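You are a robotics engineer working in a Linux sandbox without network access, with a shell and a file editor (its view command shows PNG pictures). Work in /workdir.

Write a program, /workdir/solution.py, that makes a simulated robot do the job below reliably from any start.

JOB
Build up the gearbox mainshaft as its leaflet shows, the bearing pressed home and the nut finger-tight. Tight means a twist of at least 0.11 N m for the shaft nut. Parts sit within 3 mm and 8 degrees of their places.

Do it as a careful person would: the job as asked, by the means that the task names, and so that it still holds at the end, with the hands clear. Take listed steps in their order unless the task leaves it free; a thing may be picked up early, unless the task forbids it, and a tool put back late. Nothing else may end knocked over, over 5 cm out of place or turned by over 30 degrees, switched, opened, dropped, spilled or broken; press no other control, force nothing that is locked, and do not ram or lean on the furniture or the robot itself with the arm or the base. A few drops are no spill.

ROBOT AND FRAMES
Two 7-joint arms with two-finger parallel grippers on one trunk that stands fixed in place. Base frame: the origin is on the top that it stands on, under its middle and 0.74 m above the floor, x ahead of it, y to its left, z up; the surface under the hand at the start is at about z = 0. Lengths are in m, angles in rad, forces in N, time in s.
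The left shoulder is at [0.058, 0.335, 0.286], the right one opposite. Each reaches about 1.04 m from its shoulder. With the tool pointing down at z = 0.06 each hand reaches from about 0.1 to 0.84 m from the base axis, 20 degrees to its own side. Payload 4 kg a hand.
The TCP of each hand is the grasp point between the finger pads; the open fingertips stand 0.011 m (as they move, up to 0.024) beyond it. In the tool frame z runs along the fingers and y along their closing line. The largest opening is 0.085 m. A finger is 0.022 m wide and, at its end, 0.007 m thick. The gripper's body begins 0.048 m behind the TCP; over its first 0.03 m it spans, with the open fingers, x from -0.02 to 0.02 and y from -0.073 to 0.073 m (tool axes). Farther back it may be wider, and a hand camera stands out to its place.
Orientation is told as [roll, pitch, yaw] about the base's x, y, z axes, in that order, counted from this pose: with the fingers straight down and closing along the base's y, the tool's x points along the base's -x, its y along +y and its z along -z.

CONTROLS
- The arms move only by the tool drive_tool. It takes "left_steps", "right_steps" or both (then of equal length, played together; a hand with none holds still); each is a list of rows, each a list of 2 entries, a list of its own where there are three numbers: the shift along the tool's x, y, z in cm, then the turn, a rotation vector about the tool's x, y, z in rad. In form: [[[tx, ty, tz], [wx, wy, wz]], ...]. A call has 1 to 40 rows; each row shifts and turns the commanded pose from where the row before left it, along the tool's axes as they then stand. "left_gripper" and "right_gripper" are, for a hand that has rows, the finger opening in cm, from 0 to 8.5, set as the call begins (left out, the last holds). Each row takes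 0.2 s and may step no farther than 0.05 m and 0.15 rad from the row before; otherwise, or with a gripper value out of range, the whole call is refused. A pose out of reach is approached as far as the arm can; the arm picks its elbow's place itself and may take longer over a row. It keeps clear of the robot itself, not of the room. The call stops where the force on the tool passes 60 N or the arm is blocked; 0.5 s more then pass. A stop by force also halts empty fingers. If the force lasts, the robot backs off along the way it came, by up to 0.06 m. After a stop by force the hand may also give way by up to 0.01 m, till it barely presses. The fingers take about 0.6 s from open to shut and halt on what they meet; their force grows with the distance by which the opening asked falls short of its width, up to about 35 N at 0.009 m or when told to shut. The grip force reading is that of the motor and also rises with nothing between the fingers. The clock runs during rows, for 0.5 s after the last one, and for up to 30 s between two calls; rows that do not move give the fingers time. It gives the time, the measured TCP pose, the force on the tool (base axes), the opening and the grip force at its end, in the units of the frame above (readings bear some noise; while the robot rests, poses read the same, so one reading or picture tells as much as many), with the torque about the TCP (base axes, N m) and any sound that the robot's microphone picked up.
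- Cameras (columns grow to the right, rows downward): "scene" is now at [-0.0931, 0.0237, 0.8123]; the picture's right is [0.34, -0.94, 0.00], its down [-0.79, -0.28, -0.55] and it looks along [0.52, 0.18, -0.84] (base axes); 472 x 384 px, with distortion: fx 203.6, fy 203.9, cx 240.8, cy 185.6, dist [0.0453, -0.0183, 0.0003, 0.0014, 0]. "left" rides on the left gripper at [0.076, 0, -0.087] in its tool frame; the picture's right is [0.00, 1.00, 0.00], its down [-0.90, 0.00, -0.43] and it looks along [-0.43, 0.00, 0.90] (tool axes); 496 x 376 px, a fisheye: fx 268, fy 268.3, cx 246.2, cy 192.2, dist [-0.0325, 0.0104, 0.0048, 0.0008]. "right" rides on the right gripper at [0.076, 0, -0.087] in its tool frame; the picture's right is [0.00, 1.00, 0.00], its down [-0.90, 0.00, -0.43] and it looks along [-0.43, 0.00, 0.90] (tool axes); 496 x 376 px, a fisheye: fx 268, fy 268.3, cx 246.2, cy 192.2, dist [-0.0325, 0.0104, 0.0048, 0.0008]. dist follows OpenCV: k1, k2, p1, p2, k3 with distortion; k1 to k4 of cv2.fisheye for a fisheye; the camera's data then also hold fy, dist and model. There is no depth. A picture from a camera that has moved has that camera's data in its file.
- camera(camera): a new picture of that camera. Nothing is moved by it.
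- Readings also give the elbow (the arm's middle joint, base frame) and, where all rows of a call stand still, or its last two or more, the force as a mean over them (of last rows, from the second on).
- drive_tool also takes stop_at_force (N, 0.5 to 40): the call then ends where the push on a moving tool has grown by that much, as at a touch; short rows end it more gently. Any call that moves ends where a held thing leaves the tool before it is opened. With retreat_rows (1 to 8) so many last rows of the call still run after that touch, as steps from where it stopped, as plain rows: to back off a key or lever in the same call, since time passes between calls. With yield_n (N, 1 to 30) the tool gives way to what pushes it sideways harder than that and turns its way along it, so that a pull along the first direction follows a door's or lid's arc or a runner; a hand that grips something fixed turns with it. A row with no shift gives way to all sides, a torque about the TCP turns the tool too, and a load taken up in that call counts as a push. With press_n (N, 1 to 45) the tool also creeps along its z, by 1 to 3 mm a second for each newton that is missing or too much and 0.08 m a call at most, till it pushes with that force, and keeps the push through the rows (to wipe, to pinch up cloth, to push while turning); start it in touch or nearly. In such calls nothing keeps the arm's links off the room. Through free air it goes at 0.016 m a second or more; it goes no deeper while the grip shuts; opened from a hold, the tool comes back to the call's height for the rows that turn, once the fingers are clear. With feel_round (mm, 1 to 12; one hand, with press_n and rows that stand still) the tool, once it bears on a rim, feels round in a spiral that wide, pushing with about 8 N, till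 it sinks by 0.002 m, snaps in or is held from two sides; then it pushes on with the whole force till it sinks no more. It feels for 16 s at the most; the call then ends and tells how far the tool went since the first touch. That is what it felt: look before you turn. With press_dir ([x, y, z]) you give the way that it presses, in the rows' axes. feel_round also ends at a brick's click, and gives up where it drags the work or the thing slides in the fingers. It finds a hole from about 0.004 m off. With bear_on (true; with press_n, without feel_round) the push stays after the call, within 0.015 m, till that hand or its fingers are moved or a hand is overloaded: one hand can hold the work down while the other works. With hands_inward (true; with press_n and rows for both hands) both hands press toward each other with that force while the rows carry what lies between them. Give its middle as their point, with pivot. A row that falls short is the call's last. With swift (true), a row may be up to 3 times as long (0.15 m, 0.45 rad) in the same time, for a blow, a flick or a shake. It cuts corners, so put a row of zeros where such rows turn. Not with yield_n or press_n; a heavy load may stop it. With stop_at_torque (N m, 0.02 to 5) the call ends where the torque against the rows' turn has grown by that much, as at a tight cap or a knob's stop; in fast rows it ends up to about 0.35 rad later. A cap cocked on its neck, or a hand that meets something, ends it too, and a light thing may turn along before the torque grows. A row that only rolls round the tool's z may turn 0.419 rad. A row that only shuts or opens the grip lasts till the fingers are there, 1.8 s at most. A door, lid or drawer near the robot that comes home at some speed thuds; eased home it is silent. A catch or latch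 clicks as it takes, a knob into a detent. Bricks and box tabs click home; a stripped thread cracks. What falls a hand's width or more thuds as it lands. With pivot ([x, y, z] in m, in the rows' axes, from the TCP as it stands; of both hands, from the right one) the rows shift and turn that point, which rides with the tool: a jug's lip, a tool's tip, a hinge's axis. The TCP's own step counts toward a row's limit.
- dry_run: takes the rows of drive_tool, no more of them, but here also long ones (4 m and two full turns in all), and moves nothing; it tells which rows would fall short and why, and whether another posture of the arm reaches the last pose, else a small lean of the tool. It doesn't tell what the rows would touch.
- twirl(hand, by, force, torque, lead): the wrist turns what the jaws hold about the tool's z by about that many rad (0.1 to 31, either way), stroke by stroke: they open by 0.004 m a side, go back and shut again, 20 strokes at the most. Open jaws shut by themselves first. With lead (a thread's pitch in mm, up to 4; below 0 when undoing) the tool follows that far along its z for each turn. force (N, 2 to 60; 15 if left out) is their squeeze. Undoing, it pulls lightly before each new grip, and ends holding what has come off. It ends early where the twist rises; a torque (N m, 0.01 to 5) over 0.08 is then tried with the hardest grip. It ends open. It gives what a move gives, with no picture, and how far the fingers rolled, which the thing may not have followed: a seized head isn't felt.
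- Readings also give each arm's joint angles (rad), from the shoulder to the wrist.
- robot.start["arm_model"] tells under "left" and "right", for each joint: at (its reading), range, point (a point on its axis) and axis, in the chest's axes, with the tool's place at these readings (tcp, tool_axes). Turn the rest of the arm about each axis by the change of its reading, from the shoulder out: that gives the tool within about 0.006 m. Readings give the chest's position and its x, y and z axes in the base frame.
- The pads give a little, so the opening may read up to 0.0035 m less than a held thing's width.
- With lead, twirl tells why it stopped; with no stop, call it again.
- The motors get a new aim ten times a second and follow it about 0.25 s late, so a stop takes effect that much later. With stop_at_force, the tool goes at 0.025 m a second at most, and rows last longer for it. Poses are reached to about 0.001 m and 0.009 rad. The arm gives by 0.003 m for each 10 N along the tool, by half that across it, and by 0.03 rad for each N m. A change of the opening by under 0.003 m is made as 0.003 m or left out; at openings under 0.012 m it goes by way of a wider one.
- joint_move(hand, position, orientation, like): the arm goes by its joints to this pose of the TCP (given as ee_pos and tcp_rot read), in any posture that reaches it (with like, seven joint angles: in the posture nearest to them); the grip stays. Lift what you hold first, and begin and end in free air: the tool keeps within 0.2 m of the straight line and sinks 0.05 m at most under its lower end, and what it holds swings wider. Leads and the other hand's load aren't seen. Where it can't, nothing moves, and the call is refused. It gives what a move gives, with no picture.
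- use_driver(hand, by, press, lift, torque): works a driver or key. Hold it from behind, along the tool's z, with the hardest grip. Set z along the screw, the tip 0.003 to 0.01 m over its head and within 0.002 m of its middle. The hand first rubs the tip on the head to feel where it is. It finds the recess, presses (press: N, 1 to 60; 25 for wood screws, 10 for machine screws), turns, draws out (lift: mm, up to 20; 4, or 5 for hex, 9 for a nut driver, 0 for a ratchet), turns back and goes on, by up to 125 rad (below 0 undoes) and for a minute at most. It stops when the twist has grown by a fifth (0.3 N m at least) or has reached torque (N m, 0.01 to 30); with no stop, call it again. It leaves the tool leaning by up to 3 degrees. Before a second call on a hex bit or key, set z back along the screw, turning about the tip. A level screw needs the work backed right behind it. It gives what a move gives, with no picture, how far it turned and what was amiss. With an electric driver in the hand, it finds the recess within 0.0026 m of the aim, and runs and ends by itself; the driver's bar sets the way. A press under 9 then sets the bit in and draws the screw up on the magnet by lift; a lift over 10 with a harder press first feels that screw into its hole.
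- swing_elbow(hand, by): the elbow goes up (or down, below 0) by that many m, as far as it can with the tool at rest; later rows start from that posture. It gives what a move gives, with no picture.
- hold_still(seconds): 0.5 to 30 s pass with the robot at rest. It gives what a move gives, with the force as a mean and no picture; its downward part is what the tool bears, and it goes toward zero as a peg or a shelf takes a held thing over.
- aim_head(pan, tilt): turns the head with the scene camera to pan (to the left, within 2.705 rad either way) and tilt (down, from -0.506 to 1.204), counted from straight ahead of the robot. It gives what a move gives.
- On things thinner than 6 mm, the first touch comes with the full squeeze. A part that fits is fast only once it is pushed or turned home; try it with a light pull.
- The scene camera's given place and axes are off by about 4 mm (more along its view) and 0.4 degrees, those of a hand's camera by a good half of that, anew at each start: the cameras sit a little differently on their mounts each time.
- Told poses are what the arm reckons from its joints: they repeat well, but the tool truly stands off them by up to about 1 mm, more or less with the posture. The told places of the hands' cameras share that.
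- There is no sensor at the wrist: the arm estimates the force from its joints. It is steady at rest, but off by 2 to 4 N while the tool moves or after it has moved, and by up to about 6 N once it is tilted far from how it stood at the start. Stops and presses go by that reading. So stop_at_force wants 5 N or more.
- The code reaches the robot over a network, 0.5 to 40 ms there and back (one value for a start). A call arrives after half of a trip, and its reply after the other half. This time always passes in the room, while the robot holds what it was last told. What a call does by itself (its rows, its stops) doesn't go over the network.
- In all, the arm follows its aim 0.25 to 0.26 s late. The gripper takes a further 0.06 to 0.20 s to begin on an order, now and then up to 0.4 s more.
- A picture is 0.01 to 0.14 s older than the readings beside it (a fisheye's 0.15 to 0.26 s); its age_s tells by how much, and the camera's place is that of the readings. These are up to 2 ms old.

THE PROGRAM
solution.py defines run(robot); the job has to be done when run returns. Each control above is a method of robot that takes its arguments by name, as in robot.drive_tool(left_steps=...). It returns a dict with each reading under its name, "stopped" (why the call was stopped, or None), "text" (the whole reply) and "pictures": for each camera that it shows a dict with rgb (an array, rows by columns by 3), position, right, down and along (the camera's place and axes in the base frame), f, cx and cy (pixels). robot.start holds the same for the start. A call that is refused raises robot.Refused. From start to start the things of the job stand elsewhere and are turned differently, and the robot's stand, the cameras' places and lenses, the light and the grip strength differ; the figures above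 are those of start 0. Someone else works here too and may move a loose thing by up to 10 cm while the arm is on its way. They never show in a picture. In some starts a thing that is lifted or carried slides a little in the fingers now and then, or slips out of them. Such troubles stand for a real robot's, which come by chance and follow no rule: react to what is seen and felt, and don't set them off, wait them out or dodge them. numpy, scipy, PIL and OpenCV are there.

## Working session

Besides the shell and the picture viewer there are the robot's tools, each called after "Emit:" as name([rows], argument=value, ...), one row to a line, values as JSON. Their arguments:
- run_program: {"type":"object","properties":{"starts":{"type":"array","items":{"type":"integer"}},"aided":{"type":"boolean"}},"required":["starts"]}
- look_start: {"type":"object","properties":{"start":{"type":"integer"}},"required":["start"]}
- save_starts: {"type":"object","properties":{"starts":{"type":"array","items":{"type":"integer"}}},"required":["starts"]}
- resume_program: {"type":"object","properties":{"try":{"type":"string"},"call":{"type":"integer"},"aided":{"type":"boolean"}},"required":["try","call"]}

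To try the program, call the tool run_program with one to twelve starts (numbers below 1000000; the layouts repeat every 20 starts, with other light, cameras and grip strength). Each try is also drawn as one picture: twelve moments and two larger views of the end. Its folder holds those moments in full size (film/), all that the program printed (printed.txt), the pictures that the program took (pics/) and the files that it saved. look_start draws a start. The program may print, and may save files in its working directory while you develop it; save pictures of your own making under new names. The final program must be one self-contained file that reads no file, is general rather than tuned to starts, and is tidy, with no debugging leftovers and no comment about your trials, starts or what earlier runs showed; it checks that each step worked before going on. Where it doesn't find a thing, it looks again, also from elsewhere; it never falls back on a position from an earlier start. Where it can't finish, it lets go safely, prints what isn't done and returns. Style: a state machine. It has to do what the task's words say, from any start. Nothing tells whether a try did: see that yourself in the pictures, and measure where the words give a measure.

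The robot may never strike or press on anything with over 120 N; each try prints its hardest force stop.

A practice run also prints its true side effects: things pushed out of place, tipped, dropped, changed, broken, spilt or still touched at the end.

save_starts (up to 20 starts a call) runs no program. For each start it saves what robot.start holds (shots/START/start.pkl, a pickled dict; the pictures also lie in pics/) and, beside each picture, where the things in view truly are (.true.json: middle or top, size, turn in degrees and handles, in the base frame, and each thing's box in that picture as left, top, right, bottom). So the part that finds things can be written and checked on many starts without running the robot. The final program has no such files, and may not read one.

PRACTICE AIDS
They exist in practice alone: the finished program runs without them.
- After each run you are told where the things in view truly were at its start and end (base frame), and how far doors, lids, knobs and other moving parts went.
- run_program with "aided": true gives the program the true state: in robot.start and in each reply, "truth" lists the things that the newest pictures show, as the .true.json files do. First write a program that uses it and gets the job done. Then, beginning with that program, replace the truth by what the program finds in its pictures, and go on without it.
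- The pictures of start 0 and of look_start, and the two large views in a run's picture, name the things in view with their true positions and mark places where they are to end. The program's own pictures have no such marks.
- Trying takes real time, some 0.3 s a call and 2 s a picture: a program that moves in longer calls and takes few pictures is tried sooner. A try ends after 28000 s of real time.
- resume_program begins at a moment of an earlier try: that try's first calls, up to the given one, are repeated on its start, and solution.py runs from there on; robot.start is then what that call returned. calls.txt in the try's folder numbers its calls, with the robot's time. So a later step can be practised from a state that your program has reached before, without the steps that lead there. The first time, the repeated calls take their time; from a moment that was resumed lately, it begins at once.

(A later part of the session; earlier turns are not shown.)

```bash
cd /workdir; grep -v SLID runs/037_start230/debug.txt | tail -150 | cut -c1-220
```

```text
     from [ 0.354 -0.152  0.193] cost 0.284 effort 3.44
     look merit -0.09 [ 0.417 -0.192  0.012] tilt 90 err [ 277.5 -508.1    7.2] true tilt 0
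     SETBACK something else lies there
[11 seal sleeve] survey t=810 real=845 pic=105 mem=426
     ! [0.533 0.564 0.359]  ['left hand out of reach, approached as far as the arm can: row 15 (row 15: joint 1 at its end (1 is at the shoulder); short by 0.012 m and 0.017 rad)']
     ! [0.533 0.565 0.36 ]  ['left hand out of reach, approached as far as the arm can: row 2 (row 2: joint 1 at its end (1 is at the shoulder); short by 0.035 m and 0.052 rad)']
     ! [0.533 0.565 0.36 ]  ['left hand out of reach, approached as far as the arm can: row 2 (row 2: joint 1 at its end (1 is at the shoulder); short by 0.035 m and 0.052 rad)']
     unwind left [0.533 0.565 0.36 ] [-3.06, -0.848, -1.482, 1.101, -1.044, 1.883, 0.44]
     unwound [0.28  0.851 0.379] [-1.14, 0.667, 0.105, 0.672, -0.068, 1.808, 0.033] None
     stand [0.365 0.249 0.196] 0.001 0.487 [0.355 0.249 0.   ] [0.269 0.14 ]
[11 seal sleeve] choose t=847 real=874 pic=113 mem=427
     candidates [(0.06, 1.0), 0.08, 0.06, 0.39, 0.02]
[11 seal sleeve] inspect t=847 real=880 pic=113 mem=427
     grasp left [0.436 0.728 0.031] heading -1.43 tilt -0.8  lean 0.38 cost 27.0
     from [0.436 0.772 0.293] cost 0.0 effort 5.739
     look merit 0.25 [0.443 0.74  0.013] tilt 90 err [303.1 423.6   7.6] true tilt 0
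[11 seal sleeve] approach t=864 real=888 pic=114 mem=427
     grasp left [0.442 0.734 0.031] heading 0.44 tilt -1.4  lean 0.31 cost 50.4
     hover merit 0.25 [0.443 0.74  0.013] tilt 90 err [303.1 423.6   7.6] true tilt 0
     grasp left [0.442 0.734 0.031] heading 0.44 tilt -1.4  lean 0.31 cost 50.4
[11 seal sleeve] take t=870 real=893 pic=115 mem=427
     SETBACK a finger met something
[11 seal sleeve] inspect t=876 real=895 pic=115 mem=427
     grasp left [0.445 0.735 0.031] heading 0.46 tilt 1.6  lean 0.26 cost 48.5
     from [0.394 0.688 0.066] cost 0.0 effort 0.901
     look merit -0.09 [0.445 0.748 0.011] tilt 90 err [304.8 432.3   6.3] true tilt 0
     SETBACK something else lies there
[11 seal sleeve] choose t=880 real=900 pic=116 mem=427
[11 seal sleeve] inspect t=880 real=900 pic=116 mem=427
     grasp left [0.46  0.43  0.042] heading 1.6 tilt 1.2  lean 0.4 cost 7.6
     from [0.461 0.342 0.077] cost 0.0 effort 0.896
     look merit -0.04 [0.46  0.421 0.024] tilt 89 err [320.2 104.7  18.8] true tilt 0
     SETBACK something else lies there
[11 seal sleeve] choose t=886 real=906 pic=117 mem=427
[11 seal sleeve] inspect t=886 real=906 pic=117 mem=427
     grasp left [0.462 0.086 0.043] heading 1.42 tilt 1.2  lean 0.37 cost 7.4
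     from [0.442 0.01  0.078] cost 0.0 effort 0.893
     look merit -0.02 [0.461 0.078 0.024] tilt 89 err [ 321.2 -238.2   19.2] true tilt 0
     SETBACK something else lies there
[11 seal sleeve] survey t=892 real=910 pic=118 mem=427
     stand [0.364 0.251 0.196] 0.011 0.505 [0.355 0.25  0.   ] [0.27 0.14]
[11 seal sleeve] choose t=923 real=935 pic=126 mem=427
     candidates [0.41, 0.06, 0.04, -0.01, -0.03]
[11 seal sleeve] inspect t=923 real=941 pic=126 mem=427
     unwind right [ 0.394 -0.357  0.38 ] [2.128, -0.045, 2.224, 1.599, 0.037, 1.517, 0.028]
     unwound [ 0.394 -0.356  0.38 ] [1.991, -0.047, 2.072, 1.604, 0.044, 1.511, 0.01] None
     grasp left [0.146 0.315 0.026] heading 0.0 tilt -0.6  lean 0.6 cost 6.9
     from [0.214 0.369 0.072] cost 0.0 effort 4.08
     look merit 0.34 [0.14  0.315 0.004] tilt 0 err [-0.2 -1.1 -0.7] true tilt 0
     SETBACK something else lies there
[11 seal sleeve] choose t=950 real=954 pic=127 mem=427
[11 seal sleeve] inspect t=950 real=954 pic=127 mem=427
     tried 1
     grasp left [ 0.467 -0.079  0.029] heading 0.52 tilt -0.4  lean 0.4 cost 28.2
     from [ 0.393 -0.122  0.194] cost 0.274 effort 3.028
     look merit 0.13 [ 0.461 -0.09   0.005] tilt 0 err [ 321.3 -405.8   -0.3] true tilt 0
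     SETBACK something else lies there
[11 seal sleeve] choose t=959 real=960 pic=128 mem=427
[11 seal sleeve] inspect t=959 real=960 pic=128 mem=427
     grasp left [0.458 0.024 0.04 ] heading 1.78 tilt 1.2  lean 0.37 cost 7.4
     from [ 0.387 -0.007  0.074] cost 0.013 effort 1.18
     look merit -0.04 [0.459 0.014 0.024] tilt 90 err [ 319.3 -302.1   19.1] true tilt 0
     SETBACK something else lies there
[11 seal sleeve] survey t=963 real=965 pic=129 mem=427
     ! [0.549 0.533 0.361]  ['left hand out of reach, approached as far as the arm can: row 23 (row 23: joint 1, 6 at its end (1 is at the shoulder); short by 0.038 m and 0.035 rad)']
     ! [0.548 0.534 0.362]  ['left hand out of reach, approached as far as the arm can: row 2 (row 2: joint 1, 6 at its end (1 is at the shoulder); short by 0.04 m and 0.035 rad)']
     ! [0.549 0.536 0.362]  ['left hand out of reach, approached as far as the arm can: row 2 (row 2: joint 1 at its end (1 is at the shoulder); short by 0.04 m and 0.035 rad)']
     unwind left [0.549 0.536 0.362] [-3.067, -0.906, -1.466, 0.932, -1.052, 2.012, 0.204]
     unwound [0.28  0.851 0.38 ] [-1.14, 0.66, 0.099, 0.682, -0.065, 1.799, 0.028] None
     ! [ 0.494 -0.03   0.295]  ['right hand out of reach, approached as far as the arm can: row 10 (row 10: joint 1 at its end (1 is at the shoulder); short by 0.02 m and 0.017 rad)']
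     ! [ 0.476 -0.028  0.296]  ['right hand out of reach, approached as far as the arm can: row 2 (row 2: joint 1 at its end (1 is at the shoulder); short by 0.021 m and 0.035 rad)']
     stand [0.364 0.249 0.196] -0.011 0.541 [0.355 0.25  0.   ] [0.269 0.14 ]
[11 seal sleeve] choose t=1003 real=993 pic=137 mem=433
     candidates [(-0.07, 1.0), 0.04, 0.04, 0.04, -0.04]
[11 seal sleeve] inspect t=1003 real=1000 pic=137 mem=433
     unwind right [ 0.394 -0.356  0.379] [1.99, -0.698, 1.166, 1.597, 0.649, 1.808, -0.82]
     unwound [ 0.393 -0.356  0.38 ] [-0.267, 0.054, -0.201, 1.569, 0.012, 1.518, 0.0] None
     grasp left [ 0.293 -0.151  0.029] heading -1.64 tilt -1.2  lean 0.37 cost 28.8
     from [ 0.219 -0.133  0.064] cost 0.9 effort 1.152
     look merit -0.03 [ 0.293 -0.145  0.012] tilt 91 err [ 153.  -461.3    6.7] true tilt 0
     SETBACK something else lies there
[11 seal sleeve] choose t=1033 real=1013 pic=138 mem=433
[11 seal sleeve] inspect t=1033 real=1013 pic=138 mem=433
     grasp right [ 0.42  -0.072  0.031] heading 2.2 tilt 0.2  lean 0.33 cost 19.1
     from [ 0.499 -0.062  0.058] cost 0.025 effort 1.037
     look merit -0.1 [ 0.432 -0.081  0.012] tilt 40 err [ 292.5 -396.7    6.6] true tilt 0
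     SETBACK something else lies there
[11 seal sleeve] choose t=1051 real=1022 pic=139 mem=433
[11 seal sleeve] inspect t=1051 real=1022 pic=139 mem=433
     grasp left [0.297 0.691 0.029] heading 2.36 tilt 0.4  lean 0.4 cost 12.2
     from [0.349 0.64  0.065] cost 0.05 effort 0.896
     look merit 0.07 [0.295 0.691 0.011] tilt 39 err [154.6 375.    5.6] true tilt 0
     SETBACK something else lies there
[11 seal sleeve] survey t=1063 real=1030 pic=140 mem=433
     ! [0.554 0.553 0.359]  ['left hand out of reach, approached as far as the arm can: row 17 (row 17: joint 1 at its end (1 is at the shoulder); short by 0.038 m and 0.052 rad)']
     ! [0.553 0.555 0.359]  ['left hand out of reach, approached as far as the arm can: row 2 (row 2: joint 1 at its end (1 is at the shoulder); short by 0.037 m and 0.052 rad)']
     ! [0.553 0.556 0.36 ]  ['left hand out of reach, approached as far as the arm can: row 2 (row 2: joint 1 at its end (1 is at the shoulder); short by 0.037 m and 0.052 rad)']
     unwind left [0.553 0.556 0.36 ] [-3.063, -0.827, -1.581, 1.037, -1.002, 1.852, 0.342]
     unwound [0.279 0.851 0.38 ] [-1.143, 0.66, 0.089, 0.684, -0.054, 1.798, 0.028] None
     stand [0.365 0.246 0.196] -0.025 0.492 [0.355 0.25  0.   ] [0.14 0.27]
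[11 seal sleeve] choose t=1100 real=1060 pic=148 mem=459
     candidates [0.01, 0.29, -0.06, -0.07, -0.07]
[11 seal sleeve] inspect t=1100 real=1066 pic=148 mem=459
     grasp left [0.41  0.688 0.031] heading -1.64 tilt -0.32  lean 0.08 cost 15.3
     from [0.343 0.652 0.062] cost 0.01 effort 3.684
     look merit 0.1 [0.415 0.691 0.011] tilt 40 err [275.3 374.5   5.7] true tilt 0
     SETBACK something else lies there
[11 seal sleeve] choose t=1116 real=1074 pic=149 mem=459
[11 seal sleeve] inspect t=1116 real=1074 pic=149 mem=459
     grasp left [0.349 0.113 0.036] heading 0.52 tilt 0.0  lean 0.0 cost 1.9
     from [0.283 0.075 0.074] cost 0.0 effort 0.784
     look merit 0.18 [0.35  0.111 0.021] tilt 29 err [ 210.1 -205.3   16.3] true tilt 0
     SETBACK something else lies there
[11 seal sleeve] choose t=1124 real=1079 pic=150 mem=459
[11 seal sleeve] inspect t=1124 real=1079 pic=150 mem=459
     grasp left [0.213 0.203 0.045] heading -0.58 tilt -0.8  lean 0.57 cost 15.0
     from [0.271 0.196 0.103] cost 0.0 effort 3.715
     look merit 0.06 [0.224 0.205 0.024] tilt 92 err [  84.3 -111.    19.3] true tilt 0
     SETBACK something else lies there
[11 seal sleeve] survey t=1133 real=1086 pic=151 mem=459
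     stand [0.364 0.249 0.196] -0.002 0.52 [0.355 0.251 0.   ] [0.269 0.14 ]
[11 seal sleeve] choose t=1163 real=1112 pic=159 mem=459
     candidates [0.04, -0.07, (-0.13, 1.0), (-0.15, 1.0), -0.12]
[11 seal sleeve] inspect t=1163 real=1120 pic=159 mem=459
     grasp left [ 0.292 -0.064  0.028] heading 1.57 tilt -0.4  lean 0.4 cost 13.4
     from [ 0.226 -0.112  0.093] cost 0.0 effort 1.455
     look merit 0.01 [ 0.296 -0.074  0.006] tilt 0 err [ 156.2 -389.6    0.6] true tilt 0
     SETBACK something else lies there
[11 seal sleeve] choose t=1187 real=1129 pic=160 mem=459
[11 seal sleeve] inspect t=1187 real=1129 pic=160 mem=459
     grasp left [0.48  0.672 0.031] heading -1.02 tilt 0.35  lean 0.09 cost 19.7
     from [0.412 0.653 0.069] cost 0.148 effort 1.069
     look merit 0.02 [0.48  0.669 0.012] tilt 90 err [340.1 352.7   7. ] true tilt 0
     SETBACK something else lies there
[11 seal sleeve] choose t=1195 real=1135 pic=161 mem=459
[11 seal sleeve] inspect t=1195 real=1135 pic=161 mem=459
     grasp left [0.754 0.455 0.029] heading 0.77 tilt -1.2  lean 0.63 cost 147.7
     from [0.696 0.435 0.286] cost 0.0 effort 5.405
     look merit -0.22 [0.786 0.457 0.004] tilt 0 err [646.5 141.1  -0.6] true tilt 0
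     SETBACK has been moved
[11 seal sleeve] survey t=1201 real=1140 pic=162 mem=459
     stand [0.364 0.251 0.196] 0.013 0.51 [0.355 0.25  0.   ] [0.27 0.14]
[11 seal sleeve] choose t=1229 real=1164 pic=170 mem=477
     candidates [-0.06, -0.07, -0.1, -0.12, 0.42]
[11 seal sleeve] inspect t=1229 real=1171 pic=170 mem=477
     grasp left [0.356 0.638 0.027] heading 0.0 tilt 0.0  lean 0.0 cost 3.2
     from [0.28  0.638 0.065] cost 0.0 effort 0.784
     look merit -0.01 [0.357 0.637 0.005] tilt 0 err [216.9 321.1  -0.4] true tilt 0
     SETBACK something else lies there
[11 seal sleeve] give_up t=1248 real=1179 pic=171 mem=477
```

```bash
cd /workdir; cat dev/p0_head.py; cat dev/p6_job.py
```

```text
"""Builds up the gearbox mainshaft as its leaflet shows."""
from collections import namedtuple
from contextlib import suppress
from copy import copy
from functools import cached_property
from itertools import product

import cv2
import numpy as np
from scipy.spatial.transform import Rotation

UP = np.array([0.0, 0.0, 1.0])
TOOL_AT_REST = np.diag([-1.0, 1.0, -1.0])
HAND_CAMERA = np.array([0.076, 0.0, -0.087])
HAND_CAMERA_AXES = np.array([[0.0, 1.0, 0.0], [-0.9026, 0.0, -0.4305], [-0.4305, 0.0, 0.9026]]).T
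WRIST_TO_TCP = 0.309
MAT_TOP, PLATE_TOP, SHAFT_TOP, TALLEST = 0.012, 0.03, 0.196, 0.27
CARRY_HEIGHT, LOWEST_OVER_SHAFT = 0.25, 0.153
WIDE_OPEN, PRESS_OPENING = 0.085, 0.019
NUT_PITCH, NUT_TURN, NUT_TWIST = 1.5, 37.0, 0.25
LYING, STEEPEST_LEANS = 0.35, (-0.85, 1.0)
BARRED, EDGE_UNIT = 500, 4096


def unit(v):
    return v / np.linalg.norm(v)


def apart(a, b):
    """The distance of places as seen from above."""
    return np.linalg.norm(a[..., :2] - b[..., :2], axis=-1)


def wrap(angle, period=2 * np.pi):
    return (angle + period / 2) % period - period / 2


def rotation(vector):
    return Rotation.from_rotvec(vector).as_matrix()


def rotation_vector(matrix):
    return Rotation.from_matrix(matrix).as_rotvec()


def swing(start, end):
    """The shortest rotation vector that takes one direction to another."""
    axis = np.cross(start, end)
    size = np.linalg.norm(axis)
    return axis * np.arctan2(size, start @ end) / max(size, 1e-12)


def tool_axes(heading, tilt=0.0):
    """Fingers down, camera toward heading; tilt swings the fingers to the camera's side."""
    return rotation(UP * heading) @ np.diag([1.0, -1.0, -1.0]) @ rotation([0.0, tilt, 0.0])


def split_axes(axes):
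    """The heading of a tool's camera, and the swing of its fingers from straight down."""
    lean = swing(-UP, axes[:, 2])
    x = rotation(-lean) @ axes[:, 0]
    return np.arctan2(x[1], x[0]), lean


def fingertip(opening):
    """How far the fingertips stand beyond the TCP."""
    return np.sqrt(0.0567 ** 2 - (opening / 2 - 0.0055) ** 2) - 0.0323


# The leaflet's order, each part with the height of its foot once it is in place.
STEPS = ((COLLAR, 0.058), (BUSH, 0.064), (GOLDEN, 0.064), (COLLAR, 0.079), (DOUBLE, 0.085),
         (COLLAR, 0.119), (BUSH, 0.125), (BLACK, 0.125), (SMALL, 0.140), (COLLAR, 0.154),
         (BEARING, 0.162), (SLEEVE, 0.173), (NUT, 0.183))
LEAST_IN_PLACE = {COLLAR: 0.25, BUSH: 0.13, GOLDEN: 0.16, DOUBLE: 0.04, BLACK: 0.2, SMALL: 0.16,
                  BEARING: 0.14, SLEEVE: 0.24, NUT: 0.3}
MOST_SETBACKS, MOST_PLANS, LEAST_LYING = 24, 60, 0.13


class Job:
    """The state machine: each state is a method that does one thing, checks it and returns the next state."""

    def __init__(self, robot):
        self.robot = robot
        self.arms = [Arm(robot, "left"), Arm(robot, "right")]
        self.arm, self.step, self.setbacks, self.surveys, self.bumps = self.arms[0], 0, 0, 0, 0
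        self.mat = self.bench = self.known = self.shaft = self.spline_turn = self.heading = None
        self.part = self.grasp = self.hold = self.width = None
        self.candidates, self.doubted = {}, []
        self.handled = self.felt_home = self.jogged = False

    @property
    def kind(self):
        return STEPS[self.step][0]

    @property
    def seat(self):
        return STEPS[self.step][1]

    def run(self):
        state = self.find_mat
        while state:
            note(self, state)  #DBG
            try:
                state = state()
            except self.robot.Refused as refusal:
                state = self.setback(f"a move was refused: {refusal}", self.set_down if self.hold else self.survey)

    def setback(self, why, state):
        """Counts a thing that went wrong in this step and names the state that tries again."""
        print(f"{self.kind.name}: {why}")
        say("SETBACK", why)  #DBG
        self.setbacks += 1
        return state if self.setbacks <= MOST_SETBACKS else self.give_up

    def park(self, arm):
        """Takes an arm out of the way, and into a plain posture."""
        place = arm.within_reach(np.array([0.28, self.mat[1] + 0.6 * arm.sign, 0.38]), 0.33, 0.56)
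        axes = tool_axes(arm.polar(place, tool_axes(0.0))[0])
        for height in (0.33, CARRY_HEIGHT, 0.0):
            if np.linalg.norm(place - arm.position) > 0.02 and arm.position[2] + height > CARRY_HEIGHT - 0.01:
                arm.drive(arm.route(place, axes, height))
        if arm.wound_up() and arm.position[2] > 0.3:
            say("unwind", arm.side, arm.position, arm.joints)  #DBG
            arm.unwind(place, axes)
            say("unwound", arm.position, arm.joints, arm.reply["stopped"])  #DBG

    def use(self, arm):
        if arm is not self.arm:
            self.park(self.arm)
            self.arm = arm

    def travel(self, clearance, position, axes, **options):
        return self.arm.drive(clearance.route(self.arm, position, axes) + [(position, axes)], **options)

    def first_playable(self, clearance, plans):
        """The first of the plans (an arm, the poses it is to pass, anything else) that its arm can play."""
        failed = []
        for plan in plans:
            arm, poses = plan[:2]
            position, axes = poses[-1]
            if any(arm is other and np.linalg.norm(position - p) < 0.02 and np.linalg.norm(axes - a) < 0.33
                   for other, p, a in failed) or not all(arm.reaches(*pose) for pose in poses):
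                continue
            self.use(arm)
            playable = arm.can_play(clearance.route(arm, *poses[0]) + poses[1:])
            if not playable and arm.wound_up():
                self.park(arm)
                playable = arm.can_play(clearance.route(arm, *poses[0]) + poses[1:])
            if playable:
                if failed: say("tried", len(failed))  #DBG
                return plan
            failed.append((arm, position, axes))
            if len(failed) == MOST_PLANS:
                break
        say("none playable", len(failed))  #DBG
        return None

    # Finding things

    def find_mat(self):
        """Finds the green mat with the head's camera, and again once the arms are out of its sight."""
        cells = np.stack(np.meshgrid(np.arange(0.05, 0.7, 0.004), np.arange(-0.7, 0.9, 0.004), MAT_TOP), -1)[:, :, 0]
        for pan in (0.35, 0.35, -0.2, 0.9):
            self.robot.aim_head(pan=pan, tilt=1.05)
            picture = self.robot.camera(camera="scene")["pictures"]["scene"]
            view = View(picture, picture["position"], camera_axes(picture))
            red, green, blue = np.moveaxis(sample(view.rgb, view.project(cells)), -1, 0)
            patch = cells[largest_patch(cv2.morphologyEx(np.uint8((green > 1.2 * red) & (green > 1.05 * blue)),
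                                                         cv2.MORPH_OPEN, disc(1)))]
            if len(patch) > 800:
                parked, self.mat = self.mat is not None, (patch.min(0) + patch.max(0)) / 2
                for arm in self.arms:
                    self.park(arm)
                if parked:
                    break
        return self.give_up if self.mat is None else self.survey

    def survey(self):
        """Pictures of the mat and its surroundings from above, from other places each time."""
        spread = (1.0, 1.3, 0.8, 1.55)[self.surveys % 4]
        self.surveys += 1
        views, toward_left = [], self.arm.sign < 0
        if self.bench:
            self.bench.views.clear()
        if self.arm.wound_up():
            self.park(self.arm)
        for column, across in enumerate(np.linspace(-0.33, 0.33, 4)[::1 if toward_left else -1]):
            for ahead, tilt in ((-0.1, 0.0), (0.13, 0.3))[::-1 if column % 2 else 1]:
                place = np.r_[self.mat[:2] + (ahead, across * spread), 0.29]
                self.use(self.arms[int(place[1] < 0)])
                place, axes = self.arm.within_reach(place, 0.19 + 0.3 * tilt, 0.63), tool_axes(0.0, tilt)
                self.arm.drive(self.arm.route(place, axes, 0.29) + [(place, axes)], opening=WIDE_OPEN)
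                views.append(self.arm.look())
        bench = Bench(views, self.known, self.handled)
        roundest = bench.cells.reshape(-1, 3)[np.argmax(bench.roundness(0.056) * bench.floors)]
        shaft, turn, match = max((find_stand(bench, guess) for guess in (roundest, self.shaft) if guess is not None),
                                 key=lambda fit: fit[2])
        say("stand", shaft, turn, match, bench.mat.centre, bench.mat.half)  #DBG
        if match < 0.25:
            return self.setback("the shaft's stand is not seen", self.survey)
        bench.add_plate(shaft, turn)
        for arm in self.arms:
            bench.novelty[bench.around(arm.shoulder, 0.11)] = 0.0
        self.bench, self.known, self.candidates = bench, self.known or bench, {}
        self.shaft, self.spline_turn = shaft, turn + np.pi / 2
        return self.choose

    def sight(self, views, place, reach):
        """The part that is due as the views show it round a place, either way up."""
        kinds = (DOUBLE, UPTURNED) if self.kind is DOUBLE else (self.kind,)
        return max((Sighting(kind, views, self.bench, place, reach) for kind in kinds), key=lambda part: part.merit)

    def doubts(self, part):
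        """A weight for each time that what lies there has failed to be the part that is due."""
        return [weight for place, weight in self.doubted if apart(part.centre, place) < 0.007]

    def choose(self):
        """Takes the likeliest part of the kind that is due among those not ruled out yet."""
        kind, bench = self.kind, self.bench
        if kind not in self.candidates:
            taken = [(self.shaft, 0.035)] + [(arm.shoulder, 0.075) for arm in self.arms]
            places = [place for place in bench.places(kind, 18)
                      if all(apart(place, middle) > radius for middle, radius in taken)]
            self.candidates[kind] = [self.sight(bench.views_of(place), place, 0.008)
                                     for place in places if bench.views_of(place)]
            self.candidates[kind].sort(key=lambda part: part.promise - sum(self.doubts(part)))  #DBG
            say("candidates", [(round(float(part.merit), 2), round(float(part.novelty), 1)) if part.novelty else round(float(part.promise), 2) for part in self.candidates[kind][::-1][:5]])  #DBG
        if not self.candidates[kind]:
            return self.setback("not found", self.survey)
        self.candidates[kind].sort(key=lambda part: part.promise - sum(self.doubts(part)))
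        self.part = self.candidates[kind].pop()
        return self.inspect

    def reject(self, why, weight=0.2, outdated=False):
        """Turns to the next candidate; after a new survey if the last is outdated, and every few times."""
        self.doubted.append((self.part.centre, weight))
        if weight < 0.2:
            self.candidates.get(self.kind, []).append(self.part)
        return self.setback(why, self.survey if outdated or len(self.doubted) % 3 == 2 else self.choose)

    def doubt(self, why):
        """Looks at the candidate anew, unless it has failed before."""
        if self.doubts(self.part):
            return self.reject(why)
        self.doubted.append((self.part.centre, 0.2))
        return self.setback(why, self.inspect)

    def inspect(self):
        """Looks straight at the part's face from nearby, with the hand that is to take it."""
        part, grasp = self.part, self.plan_grasp(self.arms)
        if not grasp:
            return self.reject("out of reach")
        clearance, plans = Clearance(self.bench, self.shaft), []
        frame = rotation(swing(UP, part.axes[:, 2]) * min(1.0, 0.4 / (part.tilt + 1e-9)) * (not part.lying))
        distances = 0.14, 0.17, 0.21, 0.27, 0.36
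        for heading, tilt, distance in product(np.arange(24) * np.pi / 12, (0.0, 0.25, 0.5), distances):
            for lean in ((0.0, 0.0, 0.0), *ring(0.3, count=4)[1:]):
                axes = frame @ rotation(lean) @ tool_axes(heading, tilt)
                position = part.top + distance * (frame @ rotation(lean))[:, 2] - axes @ HAND_CAMERA
                effort = (40 * distance ** 2 + 4 * tilt + 8 * np.linalg.norm(lean)
                          + 0.2 * np.linalg.norm(axes - grasp.axes) + 9 * (axes[2, 2] > -0.6))
                plans.append((position, axes, effort))
        positions, axes, efforts = map(np.array, zip(*plans))
        costs = clearance.cost(positions, axes, WIDE_OPEN)
        plan = self.first_playable(clearance, ((self.arm, [(positions[i], axes[i])], i)
                                               for i in np.argsort(efforts + costs) if costs[i] < 5))
        if plan: say("from", positions[plan[2]], "cost", costs[plan[2]], "effort", efforts[plan[2]])  #DBG
        if not plan or not self.travel(clearance, *plan[1][0], opening=WIDE_OPEN):
            return self.reject("no way to look at it")
        view = self.arm.look()
        self.bench.carve(view)
        seen = self.sight([view], part.centre, 0.012)
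        say("look", *against_truth(seen))  #DBG
        shortfall = self.shortfall(seen)
        if shortfall > 0:
            gone = sample(view.ground, view.project(part.centre + ring(0.8 * self.kind.radius)))[:, 0].mean() > 0.7
            weight = np.clip(2.5 * shortfall + 0.07 * len(self.doubts(part)), 0.05, 0.35)
            return self.reject("has been moved" if gone else "something else lies there", weight, gone)
        self.part = seen
        return self.approach

    def shortfall(self, part):
        """How much merit a close look lacks: outright, or against a part of about that size that is due later.

        Less is asked of a candidate that comes up again because there is no better one.
        """
        looks = len(self.doubts(part))
        least = max(part.least - 0.04 * looks, LEAST_LYING if part.lying else -1.0)
        for kind in {kind for kind, _ in STEPS[self.step:]} - {self.kind}:
            if abs(kind.radius - self.kind.radius) < 0.0045:
                rival = Sighting(kind, part.views, self.bench, part.centre, 0.004)
                if rival.tilt < 0.25 and rival.merit > rival.least + 0.03:
                    least = max(least, rival.merit - 0.03 - 0.08 * looks)
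        return least - part.merit

    # Taking a part

    def works_over_shaft(self, arm):
        return apart(self.shaft, arm.shoulder) < 0.6

    def plan_grasp(self, arms, steadiness=0.15):
        """The best way for one of the arms to take the part; steadiness weighs against turning the hand.

        After a finger has met something, every other try is made with the fingers less far open.
        """
        part, kind = self.part, self.part.kind
        clearance, opening = Clearance(self.bench, self.shaft, part), kind.opening - 0.008 * (self.bumps % 2)
        options = grasp_options(part) + (grasp_options(part.flipped()) if part.lying else [])
        positions, axes, costs = (np.array([option[i] for option in options]) for i in range(3))
< truncated lines 310-361 >
....feel(grasp.position, grasp.axes)
        if (grasp.position - arm.position) @ along > 0.003:
            for side in (-1, 1):
                tip = arm.position + arm.axes @ [0.0, side * (grasp.opening / 2 + 0.004), fingertip(grasp.opening)]
                self.bench.clutter[self.bench.around(tip, 0.008)] = 1.0
            arm.move(grasp.hover, grasp.axes, 0.015)
            self.bumps += 1
            return self.setback("a finger met something", self.inspect)
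        arm.wait(opening=0.0)
        self.width = arm.opening
        if not kind.grip - 0.0035 < self.width < kind.grip + 0.003:
            say("closed", arm.opening)  #DBG
            arm.wait(opening=grasp.opening)
            arm.move(grasp.hover, grasp.axes, 0.015)
            return self.doubt("the grip is not as wide as the part")
        self.known, self.handled, self.bumps = self.bench, True, 0
        self.bench.remove(self.part)
        self.hold = Hold.after_closing(grasp.part, arm.position, arm.axes)
        say("closed", arm.opening, "off", 1000 * (arm.position - grasp.position), "hold", 1000 * self.hold.top, round(self.hold.tilt, 3))  #DBG
        arm.move(arm.position + 0.008 * (UP if self.part.lying else self.part.axes[:, 2]), arm.axes, 0.004)
        arm.move(grasp.hover + 0.008 * UP, grasp.axes, 0.015)
        if self.slipped():
            return self.recover
        squarely = not self.part.tilt and abs(self.hold.tilt) < 0.1
        return self.aim if squarely and self.works_over_shaft(arm) else self.set_down

    def slipped(self):
        return self.arm.opening < self.width - 0.003

    def recover(self):
        """After a slip in free air: stands the part down if the fingers still have it, else looks for it."""
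        self.arm.wait()
        self.width = self.arm.opening
        if self.width > 0.006:
            return self.setback("sits askew in the fingers", self.set_down)
        self.hold = None
        return self.setback("slipped out of the fingers", self.survey)

    def set_down(self):
        """Stands the held part on the mat, where it can be taken squarely."""
        spot = self.stand_on_mat()
        if spot is None:
            return self.recover if self.slipped() else self.give_up
        self.part, self.setbacks = self.part.stood_at(spot), self.setbacks + 1
        return self.inspect if self.setbacks <= MOST_SETBACKS else self.give_up

    def stand_on_mat(self):
        """Puts the held part on the roomiest spot of the mat, and returns that spot."""
        arm, hold, bench, kind = self.arm, self.hold, self.bench, self.kind
        clearance = Clearance(bench, self.shaft)
        free = np.uint8((clearance.maps[..., 0] == 0) & (bench.floors == MAT_TOP))
        room = (cv2.distanceTransform(free, cv2.DIST_L2, 5) * bench.STEP)[::8, ::8].ravel()
        spots = bench.cells[::8, ::8].reshape(-1, 3)
        easy = np.any([np.abs(apart(spots, taker.shoulder) - 0.43) < 0.17
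                       for taker in self.arms if self.works_over_shaft(taker)], 0)
        worth = np.minimum(room, 0.06) - 0.03 * ~easy
        options = [(spots[i], *hold.resting(spots[i], heading), heading, worth[i])
                   for i in np.flatnonzero(room > kind.radius + 0.006) for heading in np.arange(12) * np.pi / 6]
        if not options:
            return None
        spots, positions, axes, headings, worth = map(np.array, zip(*options))
        costs = clearance.cost(positions + 0.002 * UP, axes, kind.opening) - 100 * worth
        for lean in (-0.6, 0.6) if hold.kind is UPTURNED else ():
            regrasps = np.array([tool_axes(heading, lean) for heading in headings])
            costs += clearance.cost(spots + 0.06 * UP - 0.02 * regrasps[:, :, 2], regrasps, kind.opening)
            costs += [10 * (not arm.reaches(spot, a) or not arm.reaches(spot - 0.12 * a[:, 2], a))
                      for spot, a in zip(spots, regrasps)]
        costs += 0.1 * np.linalg.norm(axes - arm.axes, axis=(1, 2)) + np.linalg.norm(positions - arm.position, axis=1)
        plans = ((arm, [(positions[i] + 0.04 * UP, axes[i]), (positions[i], axes[i])], spots[i])
                 for i in np.argsort(costs))
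        plan = self.first_playable(clearance, plans)
        if not plan:
            return None
        _, (above, (position, axes)), spot = plan
        say("set down", spot)  #DBG
        if not self.travel(clearance, *above) or self.slipped():
            return None
        if arm.feel(position + 0.01 * UP, axes):
            arm.feel(position - 0.008 * UP, axes)
        arm.wait(opening=kind.opening)
        self.hold = None
        arm.move(arm.position - 0.06 * axes[:, 2], axes, 0.015)
        return spot

    # Putting it on the shaft

    def aim(self):
        """Measures the shaft's tip and the part in the hand from beside the shaft."""
        arm, clearance, plans = self.arm, Clearance(self.bench, self.shaft), []
        first = self.spline_turn - self.hold.turn if self.kind in SPLINED else 0.0
        for heading in first + np.arange(6) * np.pi / 3:
            axes = tool_axes(heading)
            poses = [(self.shaft + UP * 0.053 - axes[:, 0] * back, axes) for back in (0.076, 0.03)]
            poses += [(np.r_[self.shaft[:2], z], axes) for z in (0.24, LOWEST_OVER_SHAFT)]
            plans.append((arm, poses, heading))
        plan = self.first_playable(clearance, sorted(plans, key=lambda plan: abs(abs(arm.roll_at(*plan[1][2])) - 1.0)))
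        if not plan:
            return self.setback("this hand can't reach the shaft", self.set_down)
        _, poses, self.heading = plan
        views = []
        for pose in poses[:2]:
            arrived = arm.move(*pose) if views else self.travel(clearance, *pose)
            if self.slipped():
                return self.recover
            if not arrived:
                return self.setback("the way to the shaft is barred", self.aim)
            views.append(arm.look())
        tip, match = find_tip(views, self.shaft)
        say("tip", 1000 * (tip - true_shaft()), round(match, 2))  #DBG
        if match < 0.15:
            self.stand_on_mat()
            return self.give_up if self.hold else self.setback("the shaft's tip is not where it was", self.survey)
        hold, match = self.hold.remeasured(views)
        in_hand(self, hold, match)  #DBG
        if self.kind in SPLINED:
            self.heading -= hold.turn - self.hold.turn
        self.shaft, self.hold = tip, hold
        if abs(hold.tilt) > 0.15 or abs(hold.top[0]) > 0.006:
            return self.setback("has slid in the fingers", self.set_down)
        return self.thread

    def nudges(self):
        """Shifts and turns to try, the likeliest first."""
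        turns = [(np.zeros(3), turn) for turn in (0.14, -0.14, 0.28, -0.28, 0.42, -0.42, 0.52) if self.kind in SPLINED]
        near, far = ([(shift, 0.0) for shift in ring(radius, count=6)[1:]] for radius in (0.0012, 0.0024))
        return [(np.zeros(3), 0.0)] + turns[:2] + near + turns[2:] + far

    def pose_on_shaft(self, height, shift=0.0, turn=0.0):
        return self.hold.pose(self.shaft + shift + UP * (height - SHAFT_TOP), self.heading + turn)

    def thread(self):
        """Lowers the part over the shaft; where it catches, it is lifted, nudged and lowered again."""
        arm, hold, kind = self.arm, self.hold, self.kind
        rest = self.seat + {BEARING: 0.001, NUT: 0.009}.get(kind, 0.0)
        lowest = max(rest - 0.003, LOWEST_OVER_SHAFT - hold.foot[2])
        height, self.felt_home, self.jogged = SHAFT_TOP + 0.002, False, False
        for nudge in self.nudges():
            arm.move(*self.pose_on_shaft(height + 0.006, *nudge), 0.02)
            arm.move(*self.pose_on_shaft(height + 0.003, *nudge), 0.002)
            for stage in [z for z in (0.186, 0.166) if lowest + 0.006 < z < height] + [lowest]:
                if self.slipped() or not arm.feel(*self.pose_on_shaft(stage, *nudge)):
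                    break
            if self.slipped():
                return self.setback("slipped out over the shaft", self.release)
            height = (arm.position + arm.axes @ hold.foot)[2] - self.shaft[2] + SHAFT_TOP
            say("foot at", round(1000 * height, 1), "of", round(1000 * max(rest, lowest), 1), "nudge", 1000 * nudge[0], nudge[1])  #DBG
            if height < max(rest, lowest) + 0.0025:
                self.felt_home = True
                return self.tighten if kind is NUT else self.release
            arm.move(*self.pose_on_shaft(height + 0.004, *nudge), 0.002)
        arm.move(*self.pose_on_shaft(SHAFT_TOP + 0.015), 0.01)
        return self.setback("does not go on", self.set_down)

    def release(self):
        self.arm.wait(opening=self.kind.opening)
        self.hold = None
        if not self.felt_home:
            return self.jog
        return self.press if self.kind is BEARING else self.check

    def over_shaft(self, height, heading):
        """The pose of the tool straight over the shaft, with the TCP at a height."""
        return self.shaft + UP * (height - SHAFT_TOP), tool_axes(heading)

    def come_over_shaft(self):
        """Brings the empty hand over the shaft's tip, unless it is there already."""
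        if apart(self.arm.position, self.shaft) > 0.01:
            clearance = Clearance(self.bench, self.shaft)
            self.travel(clearance, *self.over_shaft(0.24, self.heading), opening=self.kind.opening)

    def press(self):
        """Pushes the bearing home with a fingertip on either side of the shaft."""
        arm, top = self.arm, self.seat + BEARING.height + fingertip(PRESS_OPENING)
        self.come_over_shaft()
        arm.move(*self.over_shaft(top + 0.012, self.heading), 0.01)
        arm.wait(opening=PRESS_OPENING)
        arm.move(*self.over_shaft(top + 0.007, self.heading), 0.002)
        arm.feel(*self.over_shaft(top - 0.004, self.heading))
        touch = arm.position[2]
        for force in (35, 45):
            arm.wait(10, press_n=force)
            say("pressed", force, "touch", round(1000 * (touch - top), 1), "sank", round(1000 * (touch - arm.position[2]), 2), "snap" in arm.reply["text"])  #DBG
            self.felt_home = "snap" in arm.reply["text"] or touch - arm.position[2] > 0.0009
            if self.felt_home:
                break
        arm.move(*self.over_shaft(top + 0.012, self.heading), 0.005, opening=PRESS_OPENING + 0.008)
        return self.check if self.felt_home else self.setback("does not go home", self.check)

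    def tighten(self):
        """Runs the nut down until the twist rises, and tries that once more."""
        arm, turned, stops = self.arm, 0.0, 0
        seated = self.seat + NUT.height - NUT.bite + fingertip(NUT.grip)
        arm.wait(3, press_n=8, feel_round=3)
        say("felt round", round(1000 * (arm.position[2] - seated - self.shaft[2] + SHAFT_TOP), 1), arm.reply["stopped"])  #DBG
        while stops < 2 and turned < 2 * NUT_TURN and arm.opening > NUT.grip / 2:
            rolled, stopped = arm.twirl(9)
            say("twirl", rolled, round(1000 * (arm.position[2] - seated - self.shaft[2] + SHAFT_TOP), 1), (1000 * (arm.position - self.shaft)[:2]).round(1), (arm.reply["stopped"] or "")[:50], true_nut(arm))  #DBG
            turned += max(rolled, 1.0)
            stops = stops * (rolled < 1.0) + stopped
            left = NUT_PITCH / 1000 * max(NUT_TURN - turned, 0.0) / (2 * np.pi) if self.hold else 0.0
            arm.move(*self.over_shaft(seated + left, split_axes(arm.axes)[0]), 0.004)
        arm.wait(opening=NUT.opening)
        self.hold, self.felt_home = None, stops == 2
        return self.check if self.felt_home else self.setback("does not come tight", self.jog)

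    def seen_in_place(self):
        """Whether a look from one of several sides shows the part in its place on the shaft."""
        arm, kind, clearance = self.arm, self.kind, Clearance(self.bench, self.shaft)
        for turn in (0.0, 1.0, -1.0, 2.0):
            axes = tool_axes(self.heading + turn)
            position = np.r_[self.shaft[:2], self.seat + kind.height + 0.06] + 0.07 * axes[:, 0]
            if self.first_playable(clearance, [(arm, [(position, axes)])]):
                self.travel(clearance, position, axes, opening=WIDE_OPEN)
                match = match_on_shaft(kind, arm.look(), self.shaft, self.seat)
                seat_log(self, match)  #DBG
                if match > LEAST_IN_PLACE[kind]:
                    return True
        return False

    def check(self):
        """Goes on once the part is seen in its place, or was felt to go there and does not hang."""
        seen = self.seen_in_place()
        if not seen and not self.jogged:
            return self.setback("is not seen in its place", self.jog)
        if self.felt_home or seen and self.kind not in (BEARING, NUT):
            return self.next_step
        if seen and self.kind is BEARING:
            return self.press
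        return self.setback("is not on the shaft", self.survey)

    def jog(self):
        """Feels for the part above its place; if it hangs there, turns it bit by bit until it drops."""
        arm, kind, self.jogged = self.arm, self.kind, True
        lowest = self.seat + kind.height + (-0.005 if kind is NUT else 0.003)
        self.come_over_shaft()
        for level in sorted({max(level, lowest) for level in (0.166, 0.135)}, reverse=True):
            height = level + fingertip(kind.grip)
            arm.feel(*self.over_shaft(height, self.heading))
            for turn in np.arange(1, 13) * 0.11:
                arm.wait(opening=kind.grip - 0.009)
                hangs = arm.opening > kind.grip - 0.0035
                say("jog", level, round(turn, 2), arm.opening, true_part(self))  #DBG
                if hangs and kind is NUT:
                    return self.tighten
                if hangs:
                    self.felt_home = False
                    arm.move(*self.over_shaft(height, self.heading + turn))
                arm.wait(opening=kind.opening)
                if not hangs:
                    break
            else:
                return self.setback("hangs above its place", self.jog)
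        return self.check

    def next_step(self):
        self.step, self.setbacks, self.doubted, self.handled = self.step + 1, 0, [], False
        return self.choose if self.step < len(STEPS) else self.finish

    def finish(self):
        self.park(self.arm)
        print("The mainshaft is built up.")

    def give_up(self):
        """Puts down what the hand holds, clears the bench and tells what is left to do."""
        try:
            if self.hold:
                self.stand_on_mat()
            if self.mat is not None:
                self.park(self.arm)
        except self.robot.Refused as refusal:
            print(f"The hand could not be cleared: {refusal}")
        print("Not done: " + ", ".join(kind.name for kind, _ in STEPS[self.step:]))


def run(robot):
    try:  #DBG
        Job(robot).run()  #DBG
    finally:  #DBG
        dump()  #DBG
#FIN    Job(robot).run()
```

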